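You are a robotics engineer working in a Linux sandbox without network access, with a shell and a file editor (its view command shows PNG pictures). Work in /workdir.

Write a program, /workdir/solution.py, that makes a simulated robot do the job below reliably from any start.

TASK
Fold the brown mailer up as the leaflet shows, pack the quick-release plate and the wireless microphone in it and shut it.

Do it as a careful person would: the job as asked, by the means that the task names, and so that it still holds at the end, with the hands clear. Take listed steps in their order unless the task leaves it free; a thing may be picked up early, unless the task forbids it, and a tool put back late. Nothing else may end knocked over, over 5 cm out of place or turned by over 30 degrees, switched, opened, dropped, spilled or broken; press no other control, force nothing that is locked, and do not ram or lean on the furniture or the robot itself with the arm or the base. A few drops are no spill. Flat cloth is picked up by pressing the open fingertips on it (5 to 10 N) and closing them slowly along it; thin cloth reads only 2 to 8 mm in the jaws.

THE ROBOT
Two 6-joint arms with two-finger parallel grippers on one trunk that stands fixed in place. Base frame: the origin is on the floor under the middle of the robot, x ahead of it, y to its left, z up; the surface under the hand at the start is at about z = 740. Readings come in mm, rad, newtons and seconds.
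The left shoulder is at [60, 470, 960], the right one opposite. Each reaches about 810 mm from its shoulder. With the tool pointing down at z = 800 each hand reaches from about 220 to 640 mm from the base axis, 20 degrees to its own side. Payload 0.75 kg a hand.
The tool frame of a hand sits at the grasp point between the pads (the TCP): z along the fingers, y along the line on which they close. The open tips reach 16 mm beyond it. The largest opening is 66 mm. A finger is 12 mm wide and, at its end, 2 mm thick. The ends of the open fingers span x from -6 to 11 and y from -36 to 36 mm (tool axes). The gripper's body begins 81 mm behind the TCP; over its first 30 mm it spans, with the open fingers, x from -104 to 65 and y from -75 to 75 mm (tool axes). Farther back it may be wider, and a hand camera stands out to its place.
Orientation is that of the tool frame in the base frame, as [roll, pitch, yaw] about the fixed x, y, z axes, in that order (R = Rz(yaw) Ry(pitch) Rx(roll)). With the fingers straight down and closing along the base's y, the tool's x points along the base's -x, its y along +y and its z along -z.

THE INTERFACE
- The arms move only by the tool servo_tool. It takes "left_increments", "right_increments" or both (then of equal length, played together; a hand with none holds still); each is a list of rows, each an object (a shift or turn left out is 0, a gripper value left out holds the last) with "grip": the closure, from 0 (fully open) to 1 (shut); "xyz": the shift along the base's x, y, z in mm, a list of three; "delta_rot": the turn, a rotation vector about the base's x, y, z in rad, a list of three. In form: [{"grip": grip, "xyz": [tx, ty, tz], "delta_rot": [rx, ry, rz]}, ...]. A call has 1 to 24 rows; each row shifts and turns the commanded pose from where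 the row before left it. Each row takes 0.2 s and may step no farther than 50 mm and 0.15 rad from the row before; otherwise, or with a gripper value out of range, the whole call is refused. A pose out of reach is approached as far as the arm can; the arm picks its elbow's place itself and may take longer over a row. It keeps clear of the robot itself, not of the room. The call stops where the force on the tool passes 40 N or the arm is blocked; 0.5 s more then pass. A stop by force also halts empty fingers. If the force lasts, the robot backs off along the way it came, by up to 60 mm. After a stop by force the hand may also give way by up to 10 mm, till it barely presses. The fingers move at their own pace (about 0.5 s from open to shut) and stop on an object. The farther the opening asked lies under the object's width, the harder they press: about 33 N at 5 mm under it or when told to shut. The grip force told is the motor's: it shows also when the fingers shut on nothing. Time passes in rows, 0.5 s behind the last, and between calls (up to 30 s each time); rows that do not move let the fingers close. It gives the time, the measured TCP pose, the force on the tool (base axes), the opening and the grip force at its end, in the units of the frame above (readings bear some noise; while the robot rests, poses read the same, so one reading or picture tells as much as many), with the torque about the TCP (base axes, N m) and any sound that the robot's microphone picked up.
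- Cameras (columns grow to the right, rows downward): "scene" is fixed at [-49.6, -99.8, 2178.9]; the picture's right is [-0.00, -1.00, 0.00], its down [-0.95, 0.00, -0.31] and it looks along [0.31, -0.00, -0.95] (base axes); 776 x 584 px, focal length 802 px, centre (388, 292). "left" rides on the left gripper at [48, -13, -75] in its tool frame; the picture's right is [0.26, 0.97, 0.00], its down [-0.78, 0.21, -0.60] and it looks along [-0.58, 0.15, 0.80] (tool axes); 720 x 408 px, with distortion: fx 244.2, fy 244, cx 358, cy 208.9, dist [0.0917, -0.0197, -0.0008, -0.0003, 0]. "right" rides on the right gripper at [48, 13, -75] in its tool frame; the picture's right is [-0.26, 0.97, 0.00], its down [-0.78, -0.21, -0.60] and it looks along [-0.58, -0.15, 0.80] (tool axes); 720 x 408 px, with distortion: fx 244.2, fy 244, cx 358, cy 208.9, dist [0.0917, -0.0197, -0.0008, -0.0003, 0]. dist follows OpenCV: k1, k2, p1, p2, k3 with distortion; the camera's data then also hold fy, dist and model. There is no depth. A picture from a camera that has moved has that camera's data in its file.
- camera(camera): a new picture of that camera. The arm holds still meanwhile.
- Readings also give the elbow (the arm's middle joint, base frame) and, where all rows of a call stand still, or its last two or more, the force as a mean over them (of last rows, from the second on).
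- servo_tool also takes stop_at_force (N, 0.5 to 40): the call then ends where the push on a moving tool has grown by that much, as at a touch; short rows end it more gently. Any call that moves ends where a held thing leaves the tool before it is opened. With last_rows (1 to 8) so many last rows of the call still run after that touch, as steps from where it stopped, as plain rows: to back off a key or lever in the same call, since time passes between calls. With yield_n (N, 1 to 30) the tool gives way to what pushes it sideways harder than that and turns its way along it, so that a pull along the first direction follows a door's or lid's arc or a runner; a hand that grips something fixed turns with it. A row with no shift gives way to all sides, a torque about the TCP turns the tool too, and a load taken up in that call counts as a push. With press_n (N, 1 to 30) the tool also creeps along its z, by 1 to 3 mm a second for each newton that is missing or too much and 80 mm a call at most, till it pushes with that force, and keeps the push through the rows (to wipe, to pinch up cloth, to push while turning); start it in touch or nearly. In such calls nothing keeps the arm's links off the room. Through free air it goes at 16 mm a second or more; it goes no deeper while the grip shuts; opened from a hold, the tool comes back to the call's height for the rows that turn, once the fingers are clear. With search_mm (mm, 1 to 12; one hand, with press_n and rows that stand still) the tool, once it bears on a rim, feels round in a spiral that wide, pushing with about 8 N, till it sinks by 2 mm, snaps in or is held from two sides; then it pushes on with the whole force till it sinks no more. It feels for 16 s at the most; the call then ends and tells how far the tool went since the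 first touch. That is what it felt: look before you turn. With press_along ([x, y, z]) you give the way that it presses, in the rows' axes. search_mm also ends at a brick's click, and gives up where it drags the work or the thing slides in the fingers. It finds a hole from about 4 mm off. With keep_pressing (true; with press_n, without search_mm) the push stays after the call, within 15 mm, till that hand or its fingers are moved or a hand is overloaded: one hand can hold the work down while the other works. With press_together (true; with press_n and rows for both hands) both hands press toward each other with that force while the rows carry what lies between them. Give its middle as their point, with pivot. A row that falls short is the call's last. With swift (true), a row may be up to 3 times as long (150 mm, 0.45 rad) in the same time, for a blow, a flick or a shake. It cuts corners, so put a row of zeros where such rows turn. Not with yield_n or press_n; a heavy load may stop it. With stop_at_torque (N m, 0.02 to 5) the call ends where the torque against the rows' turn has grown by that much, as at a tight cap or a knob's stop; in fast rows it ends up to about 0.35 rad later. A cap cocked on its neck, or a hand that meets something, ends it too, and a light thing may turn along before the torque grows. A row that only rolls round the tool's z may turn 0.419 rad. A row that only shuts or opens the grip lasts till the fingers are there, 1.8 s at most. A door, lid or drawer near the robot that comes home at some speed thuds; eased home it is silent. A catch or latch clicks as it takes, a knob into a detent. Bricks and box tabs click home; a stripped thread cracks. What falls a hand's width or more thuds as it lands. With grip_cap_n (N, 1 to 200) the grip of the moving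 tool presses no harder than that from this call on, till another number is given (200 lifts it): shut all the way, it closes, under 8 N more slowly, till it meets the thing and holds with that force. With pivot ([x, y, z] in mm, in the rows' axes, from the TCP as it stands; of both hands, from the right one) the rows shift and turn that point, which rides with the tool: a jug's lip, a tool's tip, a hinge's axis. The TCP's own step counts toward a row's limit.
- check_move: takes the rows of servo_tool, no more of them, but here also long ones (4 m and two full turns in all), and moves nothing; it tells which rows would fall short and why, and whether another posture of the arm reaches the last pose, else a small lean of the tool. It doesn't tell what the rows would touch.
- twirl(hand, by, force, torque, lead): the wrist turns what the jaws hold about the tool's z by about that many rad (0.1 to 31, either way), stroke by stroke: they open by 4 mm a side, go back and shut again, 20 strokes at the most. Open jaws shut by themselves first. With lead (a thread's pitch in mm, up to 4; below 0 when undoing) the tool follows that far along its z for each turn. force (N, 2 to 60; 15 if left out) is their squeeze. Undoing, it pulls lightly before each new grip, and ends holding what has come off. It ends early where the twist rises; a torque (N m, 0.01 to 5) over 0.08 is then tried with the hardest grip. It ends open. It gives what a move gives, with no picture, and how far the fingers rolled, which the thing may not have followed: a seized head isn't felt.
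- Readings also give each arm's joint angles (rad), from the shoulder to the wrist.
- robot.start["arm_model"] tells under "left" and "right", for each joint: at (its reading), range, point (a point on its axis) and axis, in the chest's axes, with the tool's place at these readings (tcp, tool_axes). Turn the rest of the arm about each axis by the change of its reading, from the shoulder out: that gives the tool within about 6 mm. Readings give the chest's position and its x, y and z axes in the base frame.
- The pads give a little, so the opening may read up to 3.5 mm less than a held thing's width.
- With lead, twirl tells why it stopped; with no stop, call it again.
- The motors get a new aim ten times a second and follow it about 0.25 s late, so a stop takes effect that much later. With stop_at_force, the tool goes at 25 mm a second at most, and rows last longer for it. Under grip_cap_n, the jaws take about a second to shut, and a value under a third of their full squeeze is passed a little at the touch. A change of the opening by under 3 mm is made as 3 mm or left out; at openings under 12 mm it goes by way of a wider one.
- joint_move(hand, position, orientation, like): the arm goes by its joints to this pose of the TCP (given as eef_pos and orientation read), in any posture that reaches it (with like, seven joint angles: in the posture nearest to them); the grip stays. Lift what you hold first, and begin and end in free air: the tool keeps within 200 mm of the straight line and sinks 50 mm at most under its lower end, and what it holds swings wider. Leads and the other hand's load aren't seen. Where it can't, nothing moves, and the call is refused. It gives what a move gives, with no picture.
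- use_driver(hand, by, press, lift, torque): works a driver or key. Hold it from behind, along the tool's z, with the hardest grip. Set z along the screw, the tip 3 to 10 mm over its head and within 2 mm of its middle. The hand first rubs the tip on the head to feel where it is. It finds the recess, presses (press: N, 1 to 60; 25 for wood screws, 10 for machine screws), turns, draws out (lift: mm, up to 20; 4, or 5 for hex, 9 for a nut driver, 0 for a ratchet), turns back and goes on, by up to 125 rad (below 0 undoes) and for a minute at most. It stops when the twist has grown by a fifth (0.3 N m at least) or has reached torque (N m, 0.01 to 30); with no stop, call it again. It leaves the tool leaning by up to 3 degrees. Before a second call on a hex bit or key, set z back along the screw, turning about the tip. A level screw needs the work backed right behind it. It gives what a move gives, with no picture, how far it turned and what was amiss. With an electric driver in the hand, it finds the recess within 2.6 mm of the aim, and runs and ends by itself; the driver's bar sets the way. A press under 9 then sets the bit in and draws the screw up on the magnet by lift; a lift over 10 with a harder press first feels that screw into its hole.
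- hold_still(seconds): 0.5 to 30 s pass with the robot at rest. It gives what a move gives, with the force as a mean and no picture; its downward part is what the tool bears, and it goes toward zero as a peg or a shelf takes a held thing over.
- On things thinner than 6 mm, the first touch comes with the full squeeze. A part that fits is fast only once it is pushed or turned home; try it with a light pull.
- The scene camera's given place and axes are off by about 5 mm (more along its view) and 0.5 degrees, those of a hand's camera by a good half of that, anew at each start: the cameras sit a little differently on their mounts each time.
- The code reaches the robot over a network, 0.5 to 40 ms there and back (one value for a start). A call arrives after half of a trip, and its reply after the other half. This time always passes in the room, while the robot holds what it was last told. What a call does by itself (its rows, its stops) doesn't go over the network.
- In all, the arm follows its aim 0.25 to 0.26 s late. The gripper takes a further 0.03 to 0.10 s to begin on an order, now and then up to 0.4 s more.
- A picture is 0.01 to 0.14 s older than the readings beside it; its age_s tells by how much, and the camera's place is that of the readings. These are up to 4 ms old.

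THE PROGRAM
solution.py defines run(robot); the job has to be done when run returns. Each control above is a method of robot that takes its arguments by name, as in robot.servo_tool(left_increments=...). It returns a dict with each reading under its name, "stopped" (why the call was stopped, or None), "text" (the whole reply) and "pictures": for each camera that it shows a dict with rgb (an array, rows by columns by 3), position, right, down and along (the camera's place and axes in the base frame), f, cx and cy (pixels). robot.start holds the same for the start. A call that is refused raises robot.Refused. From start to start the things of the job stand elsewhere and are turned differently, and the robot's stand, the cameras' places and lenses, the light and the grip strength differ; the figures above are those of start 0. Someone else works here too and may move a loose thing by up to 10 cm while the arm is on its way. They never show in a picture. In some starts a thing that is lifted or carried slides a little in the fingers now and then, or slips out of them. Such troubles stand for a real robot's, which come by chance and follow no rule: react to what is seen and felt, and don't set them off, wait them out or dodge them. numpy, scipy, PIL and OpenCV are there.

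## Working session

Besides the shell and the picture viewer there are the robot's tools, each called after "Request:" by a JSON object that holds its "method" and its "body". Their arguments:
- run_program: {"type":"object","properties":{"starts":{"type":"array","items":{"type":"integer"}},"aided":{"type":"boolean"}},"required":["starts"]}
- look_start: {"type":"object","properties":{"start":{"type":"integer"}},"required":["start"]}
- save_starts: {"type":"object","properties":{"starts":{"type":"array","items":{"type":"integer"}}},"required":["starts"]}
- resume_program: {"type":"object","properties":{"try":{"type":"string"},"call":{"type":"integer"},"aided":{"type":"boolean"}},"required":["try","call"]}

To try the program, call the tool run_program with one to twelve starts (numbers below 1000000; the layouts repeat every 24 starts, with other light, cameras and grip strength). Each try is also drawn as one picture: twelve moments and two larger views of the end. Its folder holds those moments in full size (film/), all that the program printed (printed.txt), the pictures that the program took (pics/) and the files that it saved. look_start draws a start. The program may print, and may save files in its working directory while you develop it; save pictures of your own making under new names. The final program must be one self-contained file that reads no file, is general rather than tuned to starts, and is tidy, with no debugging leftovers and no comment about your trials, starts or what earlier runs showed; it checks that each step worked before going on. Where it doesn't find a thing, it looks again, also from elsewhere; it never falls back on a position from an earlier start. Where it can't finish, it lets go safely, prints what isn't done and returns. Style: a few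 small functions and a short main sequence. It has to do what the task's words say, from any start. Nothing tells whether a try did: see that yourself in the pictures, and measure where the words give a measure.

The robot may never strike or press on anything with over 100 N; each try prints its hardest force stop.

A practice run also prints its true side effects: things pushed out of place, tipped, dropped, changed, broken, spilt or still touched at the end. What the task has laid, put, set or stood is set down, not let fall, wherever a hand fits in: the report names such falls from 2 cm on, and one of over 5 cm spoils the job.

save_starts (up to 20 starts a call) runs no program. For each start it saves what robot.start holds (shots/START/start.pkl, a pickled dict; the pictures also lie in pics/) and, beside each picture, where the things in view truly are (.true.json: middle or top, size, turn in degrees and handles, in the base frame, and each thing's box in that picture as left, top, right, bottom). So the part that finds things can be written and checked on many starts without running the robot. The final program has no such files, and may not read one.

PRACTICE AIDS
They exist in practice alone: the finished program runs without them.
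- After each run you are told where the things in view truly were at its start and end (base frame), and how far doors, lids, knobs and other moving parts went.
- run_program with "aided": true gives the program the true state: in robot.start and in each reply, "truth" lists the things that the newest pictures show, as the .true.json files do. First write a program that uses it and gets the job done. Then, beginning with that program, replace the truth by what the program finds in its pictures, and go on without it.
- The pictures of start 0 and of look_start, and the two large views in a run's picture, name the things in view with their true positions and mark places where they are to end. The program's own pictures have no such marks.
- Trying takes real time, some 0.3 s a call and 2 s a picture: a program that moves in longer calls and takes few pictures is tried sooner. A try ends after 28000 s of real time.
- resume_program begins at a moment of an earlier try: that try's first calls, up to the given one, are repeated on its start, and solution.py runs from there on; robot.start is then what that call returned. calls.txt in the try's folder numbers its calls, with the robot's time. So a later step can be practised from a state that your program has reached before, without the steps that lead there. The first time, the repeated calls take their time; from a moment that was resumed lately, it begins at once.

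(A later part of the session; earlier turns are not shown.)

View /tmp/sheet.png

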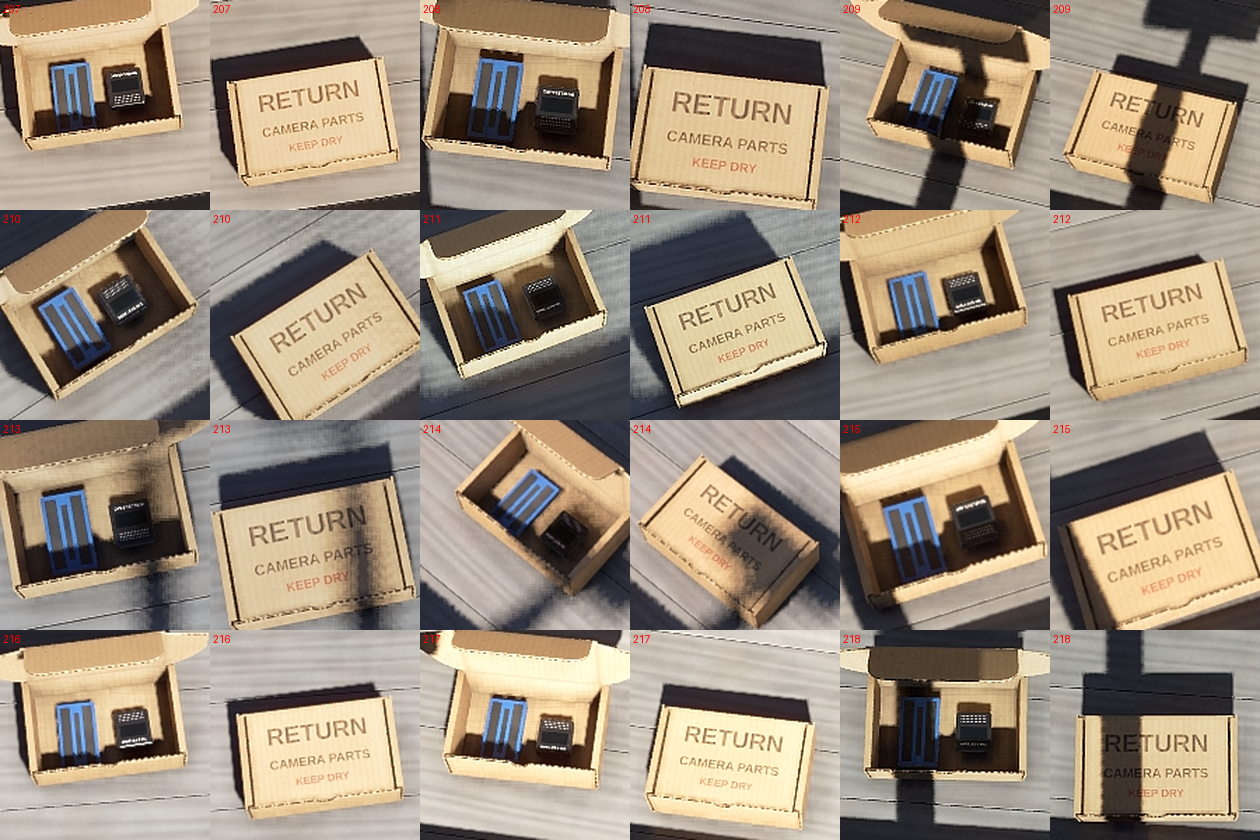

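Request:
{"method": "run_program", "body": {"starts": [219,220,221,222,223,224,225,226,227,228,229,230]}}

```text
start 219: the program ran to its end; ended at 995 s after 608 calls; force stops 0; side effects: none; picture: runs/087_start219/film.png
truly, at the start (base frame, mm): brown mailer middle [323.0, -104.0, 741.0], turned -87.0 degrees; quick-release plate middle [510.0, 250.0, 748.0], turned -156.0 degrees; brown mailer inside top [327.0, -104.0, 743.0], turned -87.0 degrees; wireless microphone middle [474.0, -288.0, 749.0], turned -92.0 degrees; brown mailer right back ear middle [421.0, -221.0, 741.0], turned to 0.0 degrees (shut 90.0, open 0.0); brown mailer right wall top middle [331.0, -268.0, 741.0], turned to 0.0 degrees (shut 90.0, open 0.0); brown mailer right outer wall middle [330.0, -234.0, 741.0], turned to 0.0 degrees (shut 90.0, open 0.0); brown mailer right inner wall middle [333.0, -303.0, 741.0], turned to 0.0 degrees (shut 90.0, open 0.0); brown mailer right lid wing middle [514.0, -204.0, 741.0], turned to 0.0 degrees (shut 90.0, open 0.0); brown mailer back wall middle [416.0, -99.0, 741.0], turned to -0.0 degrees (shut 90.0, open 0.0); brown mailer left inner wall middle [312.0, 95.0, 741.0], turned to 0.0 degrees (shut 90.0, open 0.0); brown mailer left wall top middle [314.0, 61.0, 741.0], turned to 0.0 degrees (shut 90.0, open 0.0); brown mailer left outer wall middle [316.0, 26.0, 741.0], turned to 0.0 degrees (shut 90.0, open 0.0); brown mailer right front ear middle [238.0, -231.0, 741.0], turned to -0.0 degrees (shut 90.0, open 0.0); brown mailer left front ear middle [224.0, 14.0, 741.0], turned to -0.0 degrees (shut 90.0, open 0.0); brown mailer lid middle [507.0, -94.0, 741.0], turned to -0.0 degrees (shut 90.0, open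 0.0)
truly, at the end (base frame, mm): brown mailer middle [368.0, 1.0, 741.0], turned -90.0 degrees; brown mailer right wall top middle [369.0, -94.0, 805.0], turned to 81.3 degrees (shut 90.0, open 0.0); brown mailer left wall top middle [367.0, 97.0, 805.0], turned to 81.3 degrees (shut 90.0, open 0.0); brown mailer right outer wall middle [369.0, -97.0, 773.0], turned to 89.6 degrees (shut 90.0, open 0.0); brown mailer left outer wall middle [367.0, 100.0, 773.0], turned to 89.6 degrees (shut 90.0, open 0.0); brown mailer right inner wall middle [369.0, -90.0, 775.0], turned to 98.0 degrees (shut 90.0, open 0.0); brown mailer left inner wall middle [367.0, 93.0, 775.0], turned to 98.0 degrees (shut 90.0, open 0.0); brown mailer left lid wing middle [367.0, 89.0, 779.0], turned to 89.1 degrees (shut 90.0, open 0.0); brown mailer lid middle [368.0, 1.0, 802.0], turned to 91.1 degrees (shut 90.0, open 0.0); brown mailer front wall middle [306.0, 1.0, 773.0], turned to 89.2 degrees (shut 90.0, open 0.0); brown mailer tuck flap middle [309.0, 1.0, 772.0], turned to 88.5 degrees (shut 90.0, open 0.0); leaflet middle [701.0, -414.0, 873.0], turned -96.0 degrees; brown mailer back wall middle [429.0, 2.0, 773.0], turned to 91.1 degrees (shut 90.0, open 0.0)
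truly, parts that move: brown mailer right back ear turns from 90 (shut) to 0 (open) degrees: 0 at the start, -16.3 to 165.4 on the way, 89.5 at the end; brown mailer right wall top turns from 90 (shut) to 0 (open) degrees: 0 at the start, -0.1 to 98.9 on the way, 81.3 at the end; brown mailer right outer wall turns from 90 (shut) to 0 (open) degrees: 0 at the start, -0.3 to 95.1 on the way, 89.6 at the end; brown mailer right inner wall turns from 90 (shut) to 0 (open) degrees: 0 at the start, 0 to 102.9 on the way, 98 at the end; brown mailer right lid wing turns from 90 (shut) to 0 (open) degrees: 0 at the start, 0 to 109.7 on the way, 89.1 at the end; brown mailer back wall turns from 90 (shut) to 0 (open) degrees: -0 at the start, -0.2 to 139.4 on the way, 91.1 at the end; brown mailer left inner wall turns from 90 (shut) to 0 (open) degrees: 0 at the start, 0 to 106.6 on the way, 98 at the end; brown mailer left wall top turns from 90 (shut) to 0 (open) degrees: 0 at the start, 0 to 98.8 on the way, 81.3 at the end
Backing off: the microphone is not where it should be
The mailer is folded, packed and shut.

start 220: the program ran to its end; ended at 939 s after 555 calls; force stops 0; side effects: none; picture: runs/087_start220/film.png
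truly, at the start (base frame, mm): brown mailer middle [281.0, -4.0, 741.0], turned -73.0 degrees; quick-release plate middle [632.0, 256.0, 748.0], turned 3.0 degrees; brown mailer inside top [285.0, -3.0, 743.0], turned -73.0 degrees; wireless microphone middle [381.0, -326.0, 749.0], turned -113.0 degrees; brown mailer right outer wall middle [319.0, -129.0, 741.0], turned to 0.0 degrees (shut 90.0, open 0.0); brown mailer right wall top middle [329.0, -162.0, 741.0], turned to 0.0 degrees (shut 90.0, open 0.0); brown mailer right inner wall middle [338.0, -195.0, 741.0], turned to 0.0 degrees (shut 90.0, open 0.0); brown mailer right back ear middle [404.0, -95.0, 741.0], turned to 0.0 degrees (shut 90.0, open 0.0); brown mailer right front ear middle [228.0, -148.0, 741.0], turned to -0.0 degrees (shut 90.0, open 0.0); folded teal t-shirt middle [329.0, 1009.0, 771.0], turned -89.0 degrees; brown mailer back wall middle [371.0, 22.0, 741.0], turned to -0.0 degrees (shut 90.0, open 0.0); folded teal t-shirt middle [320.0, 1012.0, 750.0], turned -91.0 degrees; brown mailer front wall middle [193.0, -31.0, 741.0], turned to 0.0 degrees (shut 90.0, open 0.0); brown mailer right lid wing middle [491.0, -57.0, 741.0], turned to 0.0 degrees (shut 90.0, open 0.0); brown mailer lid middle [458.0, 48.0, 741.0], turned to -0.0 degrees (shut 90.0, open 0.0); brown mailer left outer wall middle [244.0, 120.0, 741.0], turned to 0.0 degrees (shut 90.0, open 0.0)
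truly, at the end (base frame, mm): brown mailer middle [360.0, -8.0, 741.0], turned -89.0 degrees; brown mailer right wall top middle [362.0, -104.0, 805.0], turned to 80.2 degrees (shut 90.0, open 0.0); brown mailer right outer wall middle [362.0, -107.0, 773.0], turned to 89.6 degrees (shut 90.0, open 0.0); brown mailer right inner wall middle [361.0, -100.0, 775.0], turned to 99.1 degrees (shut 90.0, open 0.0); brown mailer left wall top middle [359.0, 87.0, 805.0], turned to 79.5 degrees (shut 90.0, open 0.0); brown mailer left outer wall middle [359.0, 90.0, 773.0], turned to 89.7 degrees (shut 90.0, open 0.0); brown mailer left inner wall middle [359.0, 83.0, 775.0], turned to 99.8 degrees (shut 90.0, open 0.0); brown mailer left lid wing middle [359.0, 79.0, 779.0], turned to 89.1 degrees (shut 90.0, open 0.0); brown mailer lid middle [361.0, -8.0, 802.0], turned to 91.2 degrees (shut 90.0, open 0.0); brown mailer front wall middle [298.0, -9.0, 773.0], turned to 89.2 degrees (shut 90.0, open 0.0); brown mailer back wall middle [421.0, -8.0, 773.0], turned to 91.0 degrees (shut 90.0, open 0.0); leaflet middle [731.0, -397.0, 873.0], turned -92.0 degrees
truly, parts that move: brown mailer right outer wall turns from 90 (shut) to 0 (open) degrees: 0 at the start, -0.1 to 96.9 on the way, 89.6 at the end; brown mailer right wall top turns from 90 (shut) to 0 (open) degrees: 0 at the start, 0 to 92.7 on the way, 80.2 at the end; brown mailer right inner wall turns from 90 (shut) to 0 (open) degrees: 0 at the start, 0 to 107.2 on the way, 99.1 at the end; brown mailer right back ear turns from 90 (shut) to 0 (open) degrees: 0 at the start, -16.9 to 165.4 on the way, 89.6 at the end; brown mailer right front ear turns from 90 (shut) to 0 (open) degrees: -0 at the start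, -16 to 169.8 on the way, 89.5 at the end; brown mailer back wall turns from 90 (shut) to 0 (open) degrees: -0 at the start, -0.3 to 138.6 on the way, 91 at the end; brown mailer front wall turns from 90 (shut) to 0 (open) degrees: 0 at the start, 0 to 139.4 on the way, 89.2 at the end; brown mailer right lid wing turns from 90 (shut) to 0 (open) degrees: 0 at the start, 0 to 101.9 on the way, 89.1 at the end
The mailer is folded, packed and shut.

start 221: the program ran to its end; ended at 934 s after 554 calls; force stops 0; side effects: none; picture: runs/087_start221/film.png
truly, at the start (base frame, mm): brown mailer middle [357.0, 32.0, 741.0], turned -96.0 degrees; quick-release plate middle [603.0, 225.0, 748.0], turned 65.0 degrees; brown mailer inside top [361.0, 32.0, 743.0], turned -96.0 degrees; wireless microphone middle [421.0, -225.0, 749.0], turned 139.0 degrees; brown mailer right wall top middle [340.0, -132.0, 741.0], turned to 0.0 degrees (shut 90.0, open 0.0); brown mailer right inner wall middle [336.0, -166.0, 741.0], turned to 0.0 degrees (shut 90.0, open 0.0); brown mailer right outer wall middle [343.0, -97.0, 741.0], turned to 0.0 degrees (shut 90.0, open 0.0); brown mailer right front ear middle [253.0, -80.0, 741.0], turned to -0.0 degrees (shut 90.0, open 0.0); brown mailer right back ear middle [435.0, -99.0, 741.0], turned to 0.0 degrees (shut 90.0, open 0.0); brown mailer left front ear middle [279.0, 164.0, 741.0], turned to -0.0 degrees (shut 90.0, open 0.0); brown mailer left outer wall middle [371.0, 161.0, 741.0], turned to 0.0 degrees (shut 90.0, open 0.0); brown mailer left wall top middle [374.0, 196.0, 741.0], turned to 0.0 degrees (shut 90.0, open 0.0); brown mailer left inner wall middle [378.0, 230.0, 741.0],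 turned to 0.0 degrees (shut 90.0, open 0.0); brown mailer front wall middle [265.0, 42.0, 741.0], turned to 0.0 degrees (shut 90.0, open 0.0); brown mailer left back ear middle [461.0, 144.0, 741.0], turned to 0.0 degrees (shut 90.0, open 0.0); brown mailer back wall middle [450.0, 22.0, 741.0], turned to -0.0 degrees (shut 90.0, open 0.0)
truly, at the end (base frame, mm): brown mailer middle [363.0, -8.0, 741.0], turned -90.0 degrees; brown mailer right wall top middle [363.0, -104.0, 805.0], turned to 80.7 degrees (shut 90.0, open 0.0); brown mailer right outer wall middle [363.0, -107.0, 773.0], turned to 89.6 degrees (shut 90.0, open 0.0); brown mailer right inner wall middle [363.0, -100.0, 775.0], turned to 98.5 degrees (shut 90.0, open 0.0); brown mailer right lid wing middle [364.0, -96.0, 779.0], turned to 89.1 degrees (shut 90.0, open 0.0); brown mailer left wall top middle [362.0, 87.0, 805.0], turned to 79.5 degrees (shut 90.0, open 0.0); brown mailer left outer wall middle [362.0, 90.0, 773.0], turned to 89.7 degrees (shut 90.0, open 0.0); brown mailer left inner wall middle [362.0, 83.0, 775.0], turned to 99.8 degrees (shut 90.0, open 0.0); brown mailer left lid wing middle [363.0, 79.0, 779.0], turned to 89.1 degrees (shut 90.0, open 0.0); brown mailer lid middle [363.0, -8.0, 802.0], turned to 91.3 degrees (shut 90.0, open 0.0); brown mailer front wall middle [301.0, -9.0, 773.0], turned to 89.3 degrees (shut 90.0, open 0.0); brown mailer tuck flap middle [304.0, -9.0, 772.0], turned to 88.3 degrees (shut 90.0, open 0.0); brown mailer back wall middle [424.0, -8.0, 773.0], turned to 90.9 degrees (shut 90.0, open 0.0)
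truly, parts that move: brown mailer right wall top turns from 90 (shut) to 0 (open) degrees: 0 at the start, -0.2 to 98.3 on the way, 80.7 at the end; brown mailer right inner wall turns from 90 (shut) to 0 (open) degrees: 0 at the start, 0 to 107.4 on the way, 98.5 at the end; brown mailer right outer wall turns from 90 (shut) to 0 (open) degrees: 0 at the start, -0.1 to 95 on the way, 89.6 at the end; brown mailer right front ear turns from 90 (shut) to 0 (open) degrees: -0 at the start, -16.6 to 172 on the way, 89.5 at the end; brown mailer right back ear turns from 90 (shut) to 0 (open) degrees: 0 at the start, -16.8 to 163.5 on the way, 89.6 at the end; brown mailer left front ear turns from 90 (shut) to 0 (open) degrees: -0 at the start, -15.4 to 170.1 on the way, 89.6 at the end; brown mailer left outer wall turns from 90 (shut) to 0 (open) degrees: 0 at the start, -0.1 to 90.4 on the way, 89.7 at the end; brown mailer left wall top turns from 90 (shut) to 0 (open) degrees: 0 at the start, 0 to 98.3 on the way, 79.5 at the end
The mailer is folded, packed and shut.

start 222: the program ran to its end; ended at 1032 s after 634 calls; force stops 0; side effects: none; picture: runs/087_start222/film.png
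truly, at the start (base frame, mm): brown mailer middle [397.0, 168.0, 741.0], turned -79.0 degrees; quick-release plate middle [612.0, 410.0, 748.0], turned 121.0 degrees; brown mailer inside top [401.0, 169.0, 743.0], turned -79.0 degrees; wireless microphone middle [491.0, -298.0, 749.0], turned 47.0 degrees; brown mailer right front ear middle [331.0, 30.0, 741.0], turned to -0.0 degrees (shut 90.0, open 0.0); brown mailer right wall top middle [429.0, 6.0, 741.0], turned to 0.0 degrees (shut 90.0, open 0.0); brown mailer right inner wall middle [436.0, -27.0, 741.0], turned to 0.0 degrees (shut 90.0, open 0.0); brown mailer right outer wall middle [423.0, 41.0, 741.0], turned to 0.0 degrees (shut 90.0, open 0.0); brown mailer front wall middle [306.0, 150.0, 741.0], turned to 0.0 degrees (shut 90.0, open 0.0); brown mailer left inner wall middle [359.0, 364.0, 741.0], turned to 0.0 degrees (shut 90.0, open 0.0); brown mailer right back ear middle [511.0, 66.0, 741.0], turned to 0.0 degrees (shut 90.0, open 0.0); brown mailer left wall top middle [365.0, 330.0, 741.0], turned to 0.0 degrees (shut 90.0, open 0.0); brown mailer left back ear middle [464.0, 306.0, 741.0], turned to 0.0 degrees (shut 90.0, open 0.0); brown mailer left outer wall middle [372.0, 296.0, 741.0], turned to 0.0 degrees (shut 90.0, open 0.0); brown mailer left lid wing middle [558.0, 312.0, 741.0], turned to 0.0 degrees (shut 90.0, open 0.0); brown mailer back wall middle [489.0, 186.0, 741.0], turned to -0.0 degrees (shut 90.0, open 0.0)
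truly, at the end (base frame, mm): brown mailer middle [362.0, 1.0, 741.0], turned -91.0 degrees; brown mailer right wall top middle [360.0, -94.0, 805.0], turned to 79.1 degrees (shut 90.0, open 0.0); brown mailer left wall top middle [364.0, 96.0, 805.0], turned to 80.9 degrees (shut 90.0, open 0.0); brown mailer right outer wall middle [360.0, -98.0, 773.0], turned to 89.7 degrees (shut 90.0, open 0.0); brown mailer left outer wall middle [364.0, 99.0, 773.0], turned to 89.6 degrees (shut 90.0, open 0.0); brown mailer right inner wall middle [360.0, -91.0, 775.0], turned to 100.2 degrees (shut 90.0, open 0.0); brown mailer left inner wall middle [364.0, 92.0, 775.0], turned to 98.3 degrees (shut 90.0, open 0.0); brown mailer left lid wing middle [365.0, 88.0, 779.0], turned to 89.1 degrees (shut 90.0, open 0.0); brown mailer lid middle [363.0, 1.0, 802.0], turned to 91.5 degrees (shut 90.0, open 0.0); brown mailer front wall middle [300.0, 2.0, 773.0], turned to 89.2 degrees (shut 90.0, open 0.0); brown mailer tuck flap middle [303.0, 2.0, 772.0], turned to 88.1 degrees (shut 90.0, open 0.0); brown mailer back wall middle [423.0, -1.0, 773.0], turned to 90.7 degrees (shut 90.0, open 0.0); leaflet middle [747.0, -301.0, 873.0], turned -81.0 degrees
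truly, parts that move: brown mailer right front ear turns from 90 (shut) to 0 (open) degrees: -0 at the start, -16.7 to 170.9 on the way, 89.6 at the end; brown mailer right wall top turns from 90 (shut) to 0 (open) degrees: 0 at the start, 0 to 93 on the way, 79.1 at the end; brown mailer right inner wall turns from 90 (shut) to 0 (open) degrees: 0 at the start, 0 to 107.9 on the way, 100.2 at the end; brown mailer right outer wall turns from 90 (shut) to 0 (open) degrees: 0 at the start, -0.1 to 96.1 on the way, 89.7 at the end; brown mailer front wall turns from 90 (shut) to 0 (open) degrees: 0 at the start, 0 to 139.2 on the way, 89.2 at the end; brown mailer left inner wall turns from 90 (shut) to 0 (open) degrees: 0 at the start, 0 to 109.9 on the way, 98.3 at the end; brown mailer right back ear turns from 90 (shut) to 0 (open) degrees: 0 at the start, -17.6 to 166.4 on the way, 89.6 at the end; brown mailer left wall top turns from 90 (shut) to 0 (open) degrees: 0 at the start, 0 to 98.4 on the way, 80.9 at the end
Backing off: the microphone is not where it should be
The mailer is folded, packed and shut.

start 223: the program ran to its end; ended at 928 s after 555 calls; force stops 0; side effects: none; picture: runs/087_start223/film.png
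truly, at the start (base frame, mm): brown mailer middle [300.0, -25.0, 741.0], turned -102.0 degrees; quick-release plate middle [489.0, 365.0, 748.0], turned -31.0 degrees; brown mailer inside top [304.0, -25.0, 743.0], turned -102.0 degrees; wireless microphone middle [382.0, -278.0, 749.0], turned 32.0 degrees; brown mailer left wall top middle [335.0, 137.0, 741.0], turned to 0.0 degrees (shut 90.0, open 0.0); brown mailer left outer wall middle [327.0, 103.0, 741.0], turned to 0.0 degrees (shut 90.0, open 0.0); brown mailer left inner wall middle [342.0, 170.0, 741.0], turned to 0.0 degrees (shut 90.0, open 0.0); brown mailer right back ear middle [363.0, -164.0, 741.0], turned to 0.0 degrees (shut 90.0, open 0.0); brown mailer right outer wall middle [272.0, -152.0, 741.0], turned to 0.0 degrees (shut 90.0, open 0.0); brown mailer left front ear middle [236.0, 115.0, 741.0], turned to -0.0 degrees (shut 90.0, open 0.0); brown mailer right wall top middle [265.0, -186.0, 741.0], turned to 0.0 degrees (shut 90.0, open 0.0); brown mailer back wall middle [391.0, -44.0, 741.0], turned to -0.0 degrees (shut 90.0, open 0.0); brown mailer left back ear middle [415.0, 76.0, 741.0], turned to 0.0 degrees (shut 90.0, open 0.0); brown mailer right inner wall middle [258.0, -219.0, 741.0], turned to 0.0 degrees (shut 90.0, open 0.0); brown mailer right lid wing middle [458.0, -172.0, 741.0], turned to 0.0 degrees (shut 90.0, open 0.0); brown mailer right front ear middle [184.0, -125.0, 741.0], turned to -0.0 degrees (shut 90.0, open 0.0)
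truly, at the end (base frame, mm): brown mailer middle [355.0, -5.0, 741.0], turned -90.0 degrees; brown mailer right wall top middle [354.0, -100.0, 805.0], turned to 79.5 degrees (shut 90.0, open 0.0); brown mailer right outer wall middle [354.0, -103.0, 773.0], turned to 89.7 degrees (shut 90.0, open 0.0); brown mailer left wall top middle [356.0, 90.0, 805.0], turned to 79.8 degrees (shut 90.0, open 0.0); brown mailer right inner wall middle [354.0, -96.0, 775.0], turned to 99.8 degrees (shut 90.0, open 0.0); brown mailer left outer wall middle [356.0, 94.0, 773.0], turned to 89.6 degrees (shut 90.0, open 0.0); brown mailer left inner wall middle [356.0, 87.0, 775.0], turned to 99.4 degrees (shut 90.0, open 0.0); brown mailer left lid wing middle [356.0, 83.0, 779.0], turned to 89.1 degrees (shut 90.0, open 0.0); brown mailer lid middle [355.0, -5.0, 802.0], turned to 91.1 degrees (shut 90.0, open 0.0); leaflet middle [677.0, -273.0, 873.0], turned -106.0 degrees; brown mailer front wall middle [293.0, -4.0, 773.0], turned to 89.2 degrees (shut 90.0, open 0.0); brown mailer back wall middle [416.0, -5.0, 773.0], turned to 91.1 degrees (shut 90.0, open 0.0)
truly, parts that move: brown mailer left wall top turns from 90 (shut) to 0 (open) degrees: 0 at the start, 0 to 98.5 on the way, 79.8 at the end; brown mailer left outer wall turns from 90 (shut) to 0 (open) degrees: 0 at the start, -0.1 to 90.4 on the way, 89.6 at the end; brown mailer left inner wall turns from 90 (shut) to 0 (open) degrees: 0 at the start, 0 to 110.5 on the way, 99.4 at the end; brown mailer right back ear turns from 90 (shut) to 0 (open) degrees: 0 at the start, -16.7 to 164.4 on the way, 89.6 at the end; brown mailer right outer wall turns from 90 (shut) to 0 (open) degrees: 0 at the start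, -0.1 to 95.6 on the way, 89.7 at the end; brown mailer left front ear turns from 90 (shut) to 0 (open) degrees: -0 at the start, -16.7 to 170.6 on the way, 89.5 at the end; brown mailer right wall top turns from 90 (shut) to 0 (open) degrees: 0 at the start, 0 to 95.1 on the way, 79.5 at the end; brown mailer back wall turns from 90 (shut) to 0 (open) degrees: -0 at the start, -0.3 to 138.9 on the way, 91.1 at the end
The mailer is folded, packed and shut.

start 224: the program ran to its end; ended at 1091 s after 663 calls; force stops 0; side effects: none; picture: runs/087_start224/film.png
truly, at the start (base frame, mm): brown mailer middle [442.0, -37.0, 741.0], turned 134.0 degrees; quick-release plate middle [502.0, 281.0, 748.0], turned 161.0 degrees; brown mailer inside top [440.0, -40.0, 743.0], turned 134.0 degrees; wireless microphone middle [451.0, -497.0, 749.0], turned -141.0 degrees; brown mailer lid middle [310.0, -165.0, 741.0], turned to -0.0 degrees (shut 90.0, open 0.0); brown mailer tuck flap middle [247.0, -226.0, 741.0], turned to -0.0 degrees (shut 90.0, open 0.0); brown mailer back wall middle [375.0, -102.0, 741.0], turned to -0.0 degrees (shut 90.0, open 0.0); brown mailer left lid wing middle [386.0, -245.0, 741.0], turned to 0.0 degrees (shut 90.0, open 0.0); brown mailer right lid wing middle [232.0, -87.0, 741.0], turned to 0.0 degrees (shut 90.0, open 0.0); brown mailer right inner wall middle [304.0, 106.0, 741.0], turned to 0.0 degrees (shut 90.0, open 0.0); brown mailer right wall top middle [328.0, 82.0, 741.0], turned to 0.0 degrees (shut 90.0, open 0.0); brown mailer right outer wall middle [352.0, 57.0, 741.0], turned to 0.0 degrees (shut 90.0, open 0.0); brown mailer left back ear middle [462.0, -189.0, 741.0], turned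 to 0.0 degrees (shut 90.0, open 0.0); brown mailer right back ear middle [291.0, -13.0, 741.0], turned to 0.0 degrees (shut 90.0, open 0.0); brown mailer right front ear middle [423.0, 115.0, 741.0], turned to -0.0 degrees (shut 90.0, open 0.0); brown mailer left outer wall middle [533.0, -130.0, 741.0], turned to 0.0 degrees (shut 90.0, open 0.0)
truly, at the end (base frame, mm): brown mailer right wall top middle [365.0, -105.0, 805.0], turned to 79.9 degrees (shut 90.0, open 0.0); brown mailer right outer wall middle [365.0, -108.0, 773.0], turned to 89.6 degrees (shut 90.0, open 0.0); brown mailer right inner wall middle [365.0, -101.0, 775.0], turned to 99.4 degrees (shut 90.0, open 0.0); brown mailer right lid wing middle [366.0, -97.0, 779.0], turned to 89.1 degrees (shut 90.0, open 0.0); brown mailer left wall top middle [367.0, 85.0, 805.0], turned to 79.5 degrees (shut 90.0, open 0.0); brown mailer left outer wall middle [367.0, 89.0, 773.0], turned to 89.7 degrees (shut 90.0, open 0.0); brown mailer left inner wall middle [367.0, 82.0, 775.0], turned to 99.8 degrees (shut 90.0, open 0.0); brown mailer left lid wing middle [367.0, 78.0, 779.0], turned to 89.1 degrees (shut 90.0, open 0.0); brown mailer lid middle [367.0, -10.0, 802.0], turned to 91.4 degrees (shut 90.0, open 0.0); brown mailer front wall middle [304.0, -9.0, 773.0], turned to 89.2 degrees (shut 90.0, open 0.0); brown mailer tuck flap middle [307.0, -9.0, 772.0], turned to 88.1 degrees (shut 90.0, open 0.0); brown mailer back wall middle [427.0, -10.0, 773.0], turned to 90.8 degrees (shut 90.0, open 0.0); leaflet middle [714.0, -486.0, 873.0], turned -93.0 degrees
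truly, parts that move: brown mailer lid turns from 90 (shut) to 0 (open) degrees: -0 at the start, -2.8 to 91.4 on the way, 91.4 at the end; brown mailer tuck flap turns from 90 (shut) to 0 (open) degrees: -0 at the start, -0 to 120.1 on the way, 88.1 at the end; brown mailer back wall turns from 90 (shut) to 0 (open) degrees: -0 at the start, -0.3 to 138.9 on the way, 90.8 at the end; brown mailer left lid wing turns from 90 (shut) to 0 (open) degrees: 0 at the start, -0.2 to 100.6 on the way, 89.1 at the end; brown mailer right lid wing turns from 90 (shut) to 0 (open) degrees: 0 at the start, 0 to 104 on the way, 89.1 at the end; brown mailer right inner wall turns from 90 (shut) to 0 (open) degrees: 0 at the start, 0 to 108.1 on the way, 99.4 at the end; brown mailer right wall top turns from 90 (shut) to 0 (open) degrees: 0 at the start, -0.3 to 94.7 on the way, 79.9 at the end; brown mailer right outer wall turns from 90 (shut) to 0 (open) degrees: 0 at the start, -0.1 to 95.3 on the way, 89.6 at the end
Backing off: the item is not in the fingers
The mailer is folded, packed and shut.

start 225: the program ran to its end; ended at 320 s after 324 calls; force stops 0; side effects: none; picture: runs/087_start225/film.png
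truly, at the start (base frame, mm): brown mailer middle [364.0, -14.0, 741.0], turned -54.0 degrees; quick-release plate middle [484.0, 354.0, 748.0], turned -145.0 degrees; brown mailer inside top [367.0, -12.0, 743.0], turned -54.0 degrees; wireless microphone middle [557.0, -251.0, 749.0], turned -14.0 degrees; brown mailer left wall top middle [268.0, 120.0, 741.0], turned to 0.0 degrees (shut 90.0, open 0.0); brown mailer left outer wall middle [288.0, 91.0, 741.0], turned to 0.0 degrees (shut 90.0, open 0.0); brown mailer left inner wall middle [248.0, 148.0, 741.0], turned to 0.0 degrees (shut 90.0, open 0.0); brown mailer left front ear middle [218.0, 32.0, 741.0], turned to -0.0 degrees (shut 90.0, open 0.0); brown mailer left back ear middle [367.0, 139.0, 741.0], turned to 0.0 degrees (shut 90.0, open 0.0); brown mailer front wall middle [288.0, -68.0, 741.0], turned to 0.0 degrees (shut 90.0, open 0.0); brown mailer back wall middle [439.0, 40.0, 741.0], turned to -0.0 degrees (shut 90.0, open 0.0); brown mailer left lid wing middle [450.0, 183.0, 741.0], turned to 0.0 degrees (shut 90.0, open 0.0); brown mailer lid middle [514.0, 93.0, 741.0], turned to -0.0 degrees (shut 90.0, open 0.0); brown mailer right outer wall middle [439.0, -120.0, 741.0], turned to 0.0 degrees (shut 90.0, open 0.0); brown mailer right front ear middle [360.0, -167.0, 741.0], turned to -0.0 degrees (shut 90.0, open 0.0); brown mailer right back ear middle [509.0, -60.0, 741.0], turned to 0.0 degrees (shut 90.0, open 0.0)
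truly, at the end (base frame, mm): brown mailer middle [364.0, -14.0, 741.0], turned -54.0 degrees; quick-release plate middle [484.0, 354.0, 748.0], turned -145.0 degrees; brown mailer inside top [367.0, -12.0, 743.0], turned -54.0 degrees; wireless microphone middle [557.0, -251.0, 749.0], turned -14.0 degrees; brown mailer right front ear middle [360.0, -167.0, 741.0], turned to -0.0 degrees (shut 90.0, open 0.0); brown mailer left lid wing middle [450.0, 183.0, 741.0], turned to 0.0 degrees (shut 90.0, open 0.0); brown mailer left back ear middle [367.0, 139.0, 741.0], turned to 0.0 degrees (shut 90.0, open 0.0); brown mailer left inner wall middle [248.0, 148.0, 741.0], turned to 0.0 degrees (shut 90.0, open 0.0); brown mailer right inner wall middle [480.0, -176.0, 741.0], turned to 0.0 degrees (shut 90.0, open 0.0); brown mailer left wall top middle [268.0, 120.0, 741.0], turned to 0.0 degrees (shut 90.0, open 0.0); brown mailer right wall top middle [460.0, -148.0, 741.0], turned to 0.0 degrees (shut 90.0, open 0.0); brown mailer right outer wall middle [439.0, -120.0, 741.0], turned to 0.0 degrees (shut 90.0, open 0.0); brown mailer left outer wall middle [288.0, 91.0, 741.0], turned to 0.0 degrees (shut 90.0, open 0.0); brown mailer front wall middle [288.0, -68.0, 741.0], turned to 0.0 degrees (shut 90.0, open 0.0); brown mailer lid middle [514.0, 93.0, 741.0], turned to -0.0 degrees (shut 90.0, open 0.0); brown mailer tuck flap middle [585.0, 144.0, 741.0], turned to -0.0 degrees (shut 90.0, open 0.0)
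truly, parts that move: brown mailer left wall top turns from 90 (shut) to 0 (open) degrees: 0 at the start, 0 to 0 on the way, 0 at the end; brown mailer left outer wall turns from 90 (shut) to 0 (open) degrees: 0 at the start, 0 to 0 on the way, 0 at the end; brown mailer left inner wall turns from 90 (shut) to 0 (open) degrees: 0 at the start, 0 to 0 on the way, 0 at the end; brown mailer left front ear turns from 90 (shut) to 0 (open) degrees: -0 at the start, -0 to -0 on the way, -0 at the end; brown mailer left back ear turns from 90 (shut) to 0 (open) degrees: 0 at the start, 0 to 0 on the way, 0 at the end; brown mailer front wall turns from 90 (shut) to 0 (open) degrees: 0 at the start, 0 to 0 on the way, 0 at the end; brown mailer back wall turns from 90 (shut) to 0 (open) degrees: -0 at the start, -0 to -0 on the way, -0 at the end; brown mailer left lid wing turns from 90 (shut) to 0 (open) degrees: 0 at the start, 0 to 0 on the way, 0 at the end
Backing off: the quick-release plate is not where it should be
Backing off: the quick-release plate is not where it should be
Backing off: the quick-release plate is not where it should be
Backing off: the quick-release plate is not where it should be
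Backing off: the quick-release plate is not where it should be
Backing off: the quick-release plate is not where it should be
Backing off: the quick-release plate is not where it should be
Backing off: the quick-release plate is not where it should be
Stopped: the quick-release plate keeps getting away. Not done: set the quick-release plate aside; set the microphone aside; lay the blank straight; raise the back wall; raise the front wall; fold in the right ears; fold in the left ears; lift the inner walls; roll up and lock the right side; roll up and lock the left side; pack the quick-release plate; pack the microphone; fold the tuck flap; fold the lid's wings; lead the wings into the box; shut the lid.

start 226: the program ran to its end; ended at 993 s after 610 calls; force stops 0; side effects: none; picture: runs/087_start226/film.png
truly, at the start (base frame, mm): brown mailer middle [388.0, 63.0, 741.0], turned 155.0 degrees; quick-release plate middle [549.0, 282.0, 748.0], turned -150.0 degrees; brown mailer inside top [386.0, 59.0, 743.0], turned 155.0 degrees; wireless microphone middle [430.0, -253.0, 749.0], turned -131.0 degrees; brown mailer front wall middle [427.0, 147.0, 741.0], turned to 0.0 degrees (shut 90.0, open 0.0); brown mailer right front ear middle [316.0, 198.0, 741.0], turned to -0.0 degrees (shut 90.0, open 0.0); brown mailer lid middle [310.0, -104.0, 741.0], turned to -0.0 degrees (shut 90.0, open 0.0); brown mailer right lid wing middle [209.0, -58.0, 741.0], turned to 0.0 degrees (shut 90.0, open 0.0); brown mailer back wall middle [348.0, -21.0, 741.0], turned to -0.0 degrees (shut 90.0, open 0.0); brown mailer right back ear middle [238.0, 32.0, 741.0], turned to 0.0 degrees (shut 90.0, open 0.0); brown mailer tuck flap middle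 [272.0, -183.0, 741.0], turned to -0.0 degrees (shut 90.0, open 0.0); brown mailer left front ear middle [538.0, 94.0, 741.0], turned to -0.0 degrees (shut 90.0, open 0.0); brown mailer left lid wing middle [409.0, -152.0, 741.0], turned to 0.0 degrees (shut 90.0, open 0.0); brown mailer left back ear middle [460.0, -72.0, 741.0], turned to 0.0 degrees (shut 90.0, open 0.0); brown mailer right outer wall middle [270.0, 118.0, 741.0], turned to 0.0 degrees (shut 90.0, open 0.0); brown mailer right wall top middle [239.0, 133.0, 741.0], turned to 0.0 degrees (shut 90.0, open 0.0)
truly, at the end (base frame, mm): brown mailer left wall top middle [360.0, 95.0, 805.0], turned to 80.9 degrees (shut 90.0, open 0.0); brown mailer right wall top middle [358.0, -96.0, 805.0], turned to 81.3 degrees (shut 90.0, open 0.0); brown mailer left outer wall middle [360.0, 98.0, 773.0], turned to 89.6 degrees (shut 90.0, open 0.0); brown mailer right outer wall middle [358.0, -99.0, 773.0], turned to 89.6 degrees (shut 90.0, open 0.0); brown mailer left inner wall middle [360.0, 91.0, 775.0], turned to 98.3 degrees (shut 90.0, open 0.0); brown mailer right inner wall middle [358.0, -92.0, 775.0], turned to 98.0 degrees (shut 90.0, open 0.0); brown mailer left lid wing middle [360.0, 87.0, 779.0], turned to 89.1 degrees (shut 90.0, open 0.0); brown mailer right lid wing middle [359.0, -88.0, 779.0], turned to 89.1 degrees (shut 90.0, open 0.0); brown mailer lid middle [360.0, -1.0, 802.0], turned to 91.2 degrees (shut 90.0, open 0.0); leaflet middle [695.0, -419.0, 873.0], turned -89.0 degrees; brown mailer front wall middle [297.0, 0.0, 773.0], turned to 89.3 degrees (shut 90.0, open 0.0); brown mailer tuck flap middle [300.0, 0.0, 772.0], turned to 88.3 degrees (shut 90.0, open 0.0);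 brown mailer back wall middle [420.0, -1.0, 773.0], turned to 91.0 degrees (shut 90.0, open 0.0)
truly, parts that move: brown mailer front wall turns from 90 (shut) to 0 (open) degrees: 0 at the start, -1 to 138.9 on the way, 89.3 at the end; brown mailer right front ear turns from 90 (shut) to 0 (open) degrees: -0 at the start, -17.3 to 170.5 on the way, 89.5 at the end; brown mailer lid turns from 90 (shut) to 0 (open) degrees: -0 at the start, -1.8 to 91.2 on the way, 91.2 at the end; brown mailer right lid wing turns from 90 (shut) to 0 (open) degrees: 0 at the start, 0 to 105.5 on the way, 89.1 at the end; brown mailer back wall turns from 90 (shut) to 0 (open) degrees: -0 at the start, -0 to 139.6 on the way, 91 at the end; brown mailer right back ear turns from 90 (shut) to 0 (open) degrees: 0 at the start, -16.9 to 166.3 on the way, 89.5 at the end; brown mailer tuck flap turns from 90 (shut) to 0 (open) degrees: -0 at the start, -0 to 118.7 on the way, 88.3 at the end; brown mailer left front ear turns from 90 (shut) to 0 (open) degrees: -0 at the start, -16.1 to 172 on the way, 89.5 at the end
The mailer is folded, packed and shut.

start 227: the program ran to its end; ended at 975 s after 572 calls; force stops 0; side effects: none; picture: runs/087_start227/film.png
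truly, at the start (base frame, mm): brown mailer middle [341.0, -64.0, 741.0], turned -73.0 degrees; quick-release plate middle [533.0, 253.0, 748.0], turned -166.0 degrees; brown mailer inside top [345.0, -63.0, 743.0], turned -73.0 degrees; wireless microphone middle [552.0, -287.0, 749.0], turned -95.0 degrees; brown mailer right inner wall middle [400.0, -254.0, 741.0], turned to 0.0 degrees (shut 90.0, open 0.0); brown mailer right wall top middle [390.0, -222.0, 741.0], turned to 0.0 degrees (shut 90.0, open 0.0); brown mailer right outer wall middle [380.0, -188.0, 741.0], turned to 0.0 degrees (shut 90.0, open 0.0); brown mailer right front ear middle [290.0, -209.0, 741.0], turned to -0.0 degrees (shut 90.0, open 0.0); brown mailer right back ear middle [465.0, -154.0, 741.0], turned to 0.0 degrees (shut 90.0, open 0.0); brown mailer right lid wing middle [551.0, -114.0, 741.0], turned to 0.0 degrees (shut 90.0, open 0.0); brown mailer front wall middle [252.0, -92.0, 741.0], turned to 0.0 degrees (shut 90.0, open 0.0); brown mailer back wall middle [430.0, -36.0, 741.0], turned to -0.0 degrees (shut 90.0, open 0.0); brown mailer left outer wall middle [302.0, 60.0, 741.0], turned to 0.0 degrees (shut 90.0, open 0.0); brown mailer left wall top middle [291.0, 93.0, 741.0], turned to 0.0 degrees (shut 90.0, open 0.0); brown mailer left inner wall middle [281.0, 126.0, 741.0], turned to 0.0 degrees (shut 90.0, open 0.0); brown mailer left front ear middle [217.0, 25.0, 741.0], turned to -0.0 degrees (shut 90.0, open 0.0)
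truly, at the end (base frame, mm): brown mailer left wall top middle [361.0, 97.0, 805.0], turned to 79.4 degrees (shut 90.0, open 0.0); brown mailer right wall top middle [355.0, -93.0, 805.0], turned to 80.1 degrees (shut 90.0, open 0.0); brown mailer left outer wall middle [361.0, 100.0, 773.0], turned to 89.7 degrees (shut 90.0, open 0.0); brown mailer right outer wall middle [355.0, -96.0, 773.0], turned to 89.6 degrees (shut 90.0, open 0.0); brown mailer left inner wall middle [361.0, 93.0, 775.0], turned to 99.9 degrees (shut 90.0, open 0.0); brown mailer right inner wall middle [356.0, -89.0, 775.0], turned to 99.1 degrees (shut 90.0, open 0.0); brown mailer left lid wing middle [361.0, 89.0, 779.0], turned to 89.1 degrees (shut 90.0, open 0.0); brown mailer right lid wing middle [356.0, -85.0, 779.0], turned to 89.1 degrees (shut 90.0, open 0.0); brown mailer lid middle [359.0, 2.0, 802.0], turned to 91.5 degrees (shut 90.0, open 0.0); brown mailer front wall middle [296.0, 4.0, 773.0], turned to 89.3 degrees (shut 90.0, open 0.0); brown mailer tuck flap middle [300.0, 4.0, 772.0], turned to 88.1 degrees (shut 90.0, open 0.0); brown mailer back wall middle [419.0, 0.0, 773.0], turned to 90.7 degrees (shut 90.0, open 0.0)
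truly, parts that move: brown mailer right inner wall turns from 90 (shut) to 0 (open) degrees: 0 at the start, 0 to 109.1 on the way, 99.1 at the end; brown mailer right wall top turns from 90 (shut) to 0 (open) degrees: 0 at the start, 0 to 99.1 on the way, 80.1 at the end; brown mailer right outer wall turns from 90 (shut) to 0 (open) degrees: 0 at the start, -0.2 to 95.9 on the way, 89.6 at the end; brown mailer right front ear turns from 90 (shut) to 0 (open) degrees: -0 at the start, -16.9 to 172 on the way, 89.5 at the end; brown mailer right back ear turns from 90 (shut) to 0 (open) degrees: 0 at the start, -17.2 to 165.7 on the way, 89.6 at the end; brown mailer right lid wing turns from 90 (shut) to 0 (open) degrees: 0 at the start, -0.2 to 105.6 on the way, 89.1 at the end; brown mailer front wall turns from 90 (shut) to 0 (open) degrees: 0 at the start, 0 to 139.7 on the way, 89.3 at the end; brown mailer back wall turns from 90 (shut) to 0 (open) degrees: -0 at the start, -0.3 to 138.6 on the way, 90.7 at the end
The mailer is folded, packed and shut.

start 228: the program ran to its end; ended at 976 s after 576 calls; force stops 0; side effects: none; picture: runs/087_start228/film.png
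truly, at the start (base frame, mm): brown mailer middle [286.0, 16.0, 741.0], turned -82.0 degrees; quick-release plate middle [406.0, 306.0, 748.0], turned 59.0 degrees; brown mailer inside top [290.0, 16.0, 743.0], turned -82.0 degrees; wireless microphone middle [340.0, -258.0, 749.0], turned 23.0 degrees; brown mailer right outer wall middle [305.0, -113.0, 741.0], turned to 0.0 degrees (shut 90.0, open 0.0); brown mailer right wall top middle [310.0, -147.0, 741.0], turned to 0.0 degrees (shut 90.0, open 0.0); brown mailer right back ear middle [395.0, -92.0, 741.0], turned to 0.0 degrees (shut 90.0, open 0.0); brown mailer right inner wall middle [315.0, -181.0, 741.0], turned to 0.0 degrees (shut 90.0, open 0.0); brown mailer right front ear middle [213.0, -119.0, 741.0], turned to -0.0 degrees (shut 90.0, open 0.0); brown mailer left back ear middle [359.0, 150.0, 741.0], turned to 0.0 degrees (shut 90.0, open 0.0); brown mailer back wall middle [378.0, 30.0, 741.0], turned to -0.0 degrees (shut 90.0, open 0.0); brown mailer right lid wing middle [486.0, -66.0, 741.0], turned to 0.0 degrees (shut 90.0, open 0.0); brown mailer left wall top middle [262.0, 179.0, 741.0], turned to 0.0 degrees (shut 90.0, open 0.0); brown mailer left inner wall middle [257.0, 213.0, 741.0], turned to 0.0 degrees (shut 90.0, open 0.0); brown mailer left lid wing middle [453.0, 152.0, 741.0], turned to 0.0 degrees (shut 90.0, open 0.0); brown mailer left outer wall middle [267.0, 144.0, 741.0], turned to 0.0 degrees (shut 90.0, open 0.0)
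truly, at the end (base frame, mm): brown mailer right wall top middle [361.0, -100.0, 805.0], turned to 80.5 degrees (shut 90.0, open 0.0); brown mailer left wall top middle [358.0, 90.0, 805.0], turned to 79.4 degrees (shut 90.0, open 0.0); brown mailer right outer wall middle [361.0, -103.0, 773.0], turned to 89.6 degrees (shut 90.0, open 0.0); brown mailer left outer wall middle [358.0, 94.0, 773.0], turned to 89.7 degrees (shut 90.0, open 0.0); brown mailer right inner wall middle [361.0, -96.0, 775.0], turned to 98.8 degrees (shut 90.0, open 0.0); brown mailer right lid wing middle [362.0, -92.0, 779.0], turned to 89.1 degrees (shut 90.0, open 0.0); brown mailer left inner wall middle [358.0, 87.0, 775.0], turned to 99.8 degrees (shut 90.0, open 0.0); brown mailer left lid wing middle [359.0, 83.0, 779.0], turned to 89.1 degrees (shut 90.0, open 0.0); brown mailer lid middle [360.0, -5.0, 802.0], turned to 91.5 degrees (shut 90.0, open 0.0); brown mailer front wall middle [298.0, -6.0, 773.0], turned to 89.3 degrees (shut 90.0, open 0.0); brown mailer tuck flap middle [301.0, -6.0, 772.0], turned to 88.1 degrees (shut 90.0, open 0.0); leaflet middle [709.0, -401.0, 873.0], turned -92.0 degrees; brown mailer back wall middle [421.0, -4.0, 773.0], turned to 90.7 degrees (shut 90.0, open 0.0)
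truly, parts that move: brown mailer right outer wall turns from 90 (shut) to 0 (open) degrees: 0 at the start, -0.1 to 96.2 on the way, 89.6 at the end; brown mailer right wall top turns from 90 (shut) to 0 (open) degrees: 0 at the start, 0 to 98.2 on the way, 80.5 at the end; brown mailer right back ear turns from 90 (shut) to 0 (open) degrees: 0 at the start, -17.3 to 164 on the way, 89.6 at the end; brown mailer right inner wall turns from 90 (shut) to 0 (open) degrees: 0 at the start, 0 to 108.2 on the way, 98.8 at the end; brown mailer right front ear turns from 90 (shut) to 0 (open) degrees: -0 at the start, -16.4 to 171.8 on the way, 89.5 at the end; brown mailer left back ear turns from 90 (shut) to 0 (open) degrees: 0 at the start, -16.2 to 164.9 on the way, 89.6 at the end; brown mailer back wall turns from 90 (shut) to 0 (open) degrees: -0 at the start, -0.1 to 138.8 on the way, 90.7 at the end; brown mailer right lid wing turns from 90 (shut) to 0 (open) degrees: 0 at the start, 0 to 104.9 on the way, 89.1 at the end
The mailer is folded, packed and shut.

start 229: the program ran to its end; ended at 911 s after 551 calls; force stops 0; side effects: none; picture: runs/087_start229/film.png
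truly, at the start (base frame, mm): brown mailer middle [287.0, -17.0, 741.0], turned -85.0 degrees; quick-release plate middle [507.0, 217.0, 748.0], turned 1.0 degrees; brown mailer inside top [291.0, -17.0, 743.0], turned -85.0 degrees; wireless microphone middle [451.0, -298.0, 749.0], turned 132.0 degrees; brown mailer right outer wall middle [298.0, -147.0, 741.0], turned to 0.0 degrees (shut 90.0, open 0.0); brown mailer right wall top middle [302.0, -181.0, 741.0], turned to 0.0 degrees (shut 90.0, open 0.0); brown mailer right inner wall middle [305.0, -215.0, 741.0], turned to 0.0 degrees (shut 90.0, open 0.0); brown mailer right back ear middle [389.0, -131.0, 741.0], turned to 0.0 degrees (shut 90.0, open 0.0); brown mailer left back ear middle [367.0, 113.0, 741.0], turned to 0.0 degrees (shut 90.0, open 0.0); brown mailer left outer wall middle [275.0, 112.0, 741.0], turned to 0.0 degrees (shut 90.0, open 0.0); brown mailer right front ear middle [206.0, -147.0, 741.0], turned to -0.0 degrees (shut 90.0, open 0.0); brown mailer left wall top middle [272.0, 147.0, 741.0], turned to 0.0 degrees (shut 90.0, open 0.0); brown mailer back wall middle [380.0, -9.0, 741.0], turned to -0.0 degrees (shut 90.0, open 0.0); brown mailer left inner wall middle [269.0, 181.0, 741.0], turned to 0.0 degrees (shut 90.0, open 0.0); brown mailer left lid wing middle [461.0, 110.0, 741.0], turned to 0.0 degrees (shut 90.0, open 0.0); brown mailer right lid wing middle [481.0, -110.0, 741.0], turned to 0.0 degrees (shut 90.0, open 0.0)
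truly, at the end (base frame, mm): brown mailer middle [356.0, -1.0, 741.0], turned -90.0 degrees; brown mailer right wall top middle [356.0, -96.0, 805.0], turned to 82.1 degrees (shut 90.0, open 0.0); brown mailer left wall top middle [355.0, 95.0, 805.0], turned to 80.8 degrees (shut 90.0, open 0.0); brown mailer right outer wall middle [356.0, -99.0, 773.0], turned to 89.6 degrees (shut 90.0, open 0.0); brown mailer left outer wall middle [355.0, 98.0, 773.0], turned to 89.6 degrees (shut 90.0, open 0.0); brown mailer right inner wall middle [356.0, -92.0, 774.0], turned to 97.1 degrees (shut 90.0, open 0.0); brown mailer left inner wall middle [355.0, 91.0, 775.0], turned to 98.5 degrees (shut 90.0, open 0.0); brown mailer right lid wing middle [356.0, -88.0, 779.0], turned to 89.1 degrees (shut 90.0, open 0.0); brown mailer left lid wing middle [356.0, 87.0, 779.0], turned to 89.1 degrees (shut 90.0, open 0.0); brown mailer lid middle [356.0, -1.0, 802.0], turned to 91.3 degrees (shut 90.0, open 0.0); brown mailer front wall middle [294.0, -1.0, 773.0], turned to 89.3 degrees (shut 90.0, open 0.0); brown mailer tuck flap middle [297.0, -1.0, 772.0], turned to 88.3 degrees (shut 90.0, open 0.0); brown mailer back wall middle [417.0, 0.0, 773.0], turned to 90.9 degrees (shut 90.0, open 0.0); leaflet middle [742.0, -335.0, 873.0], turned -100.0 degrees
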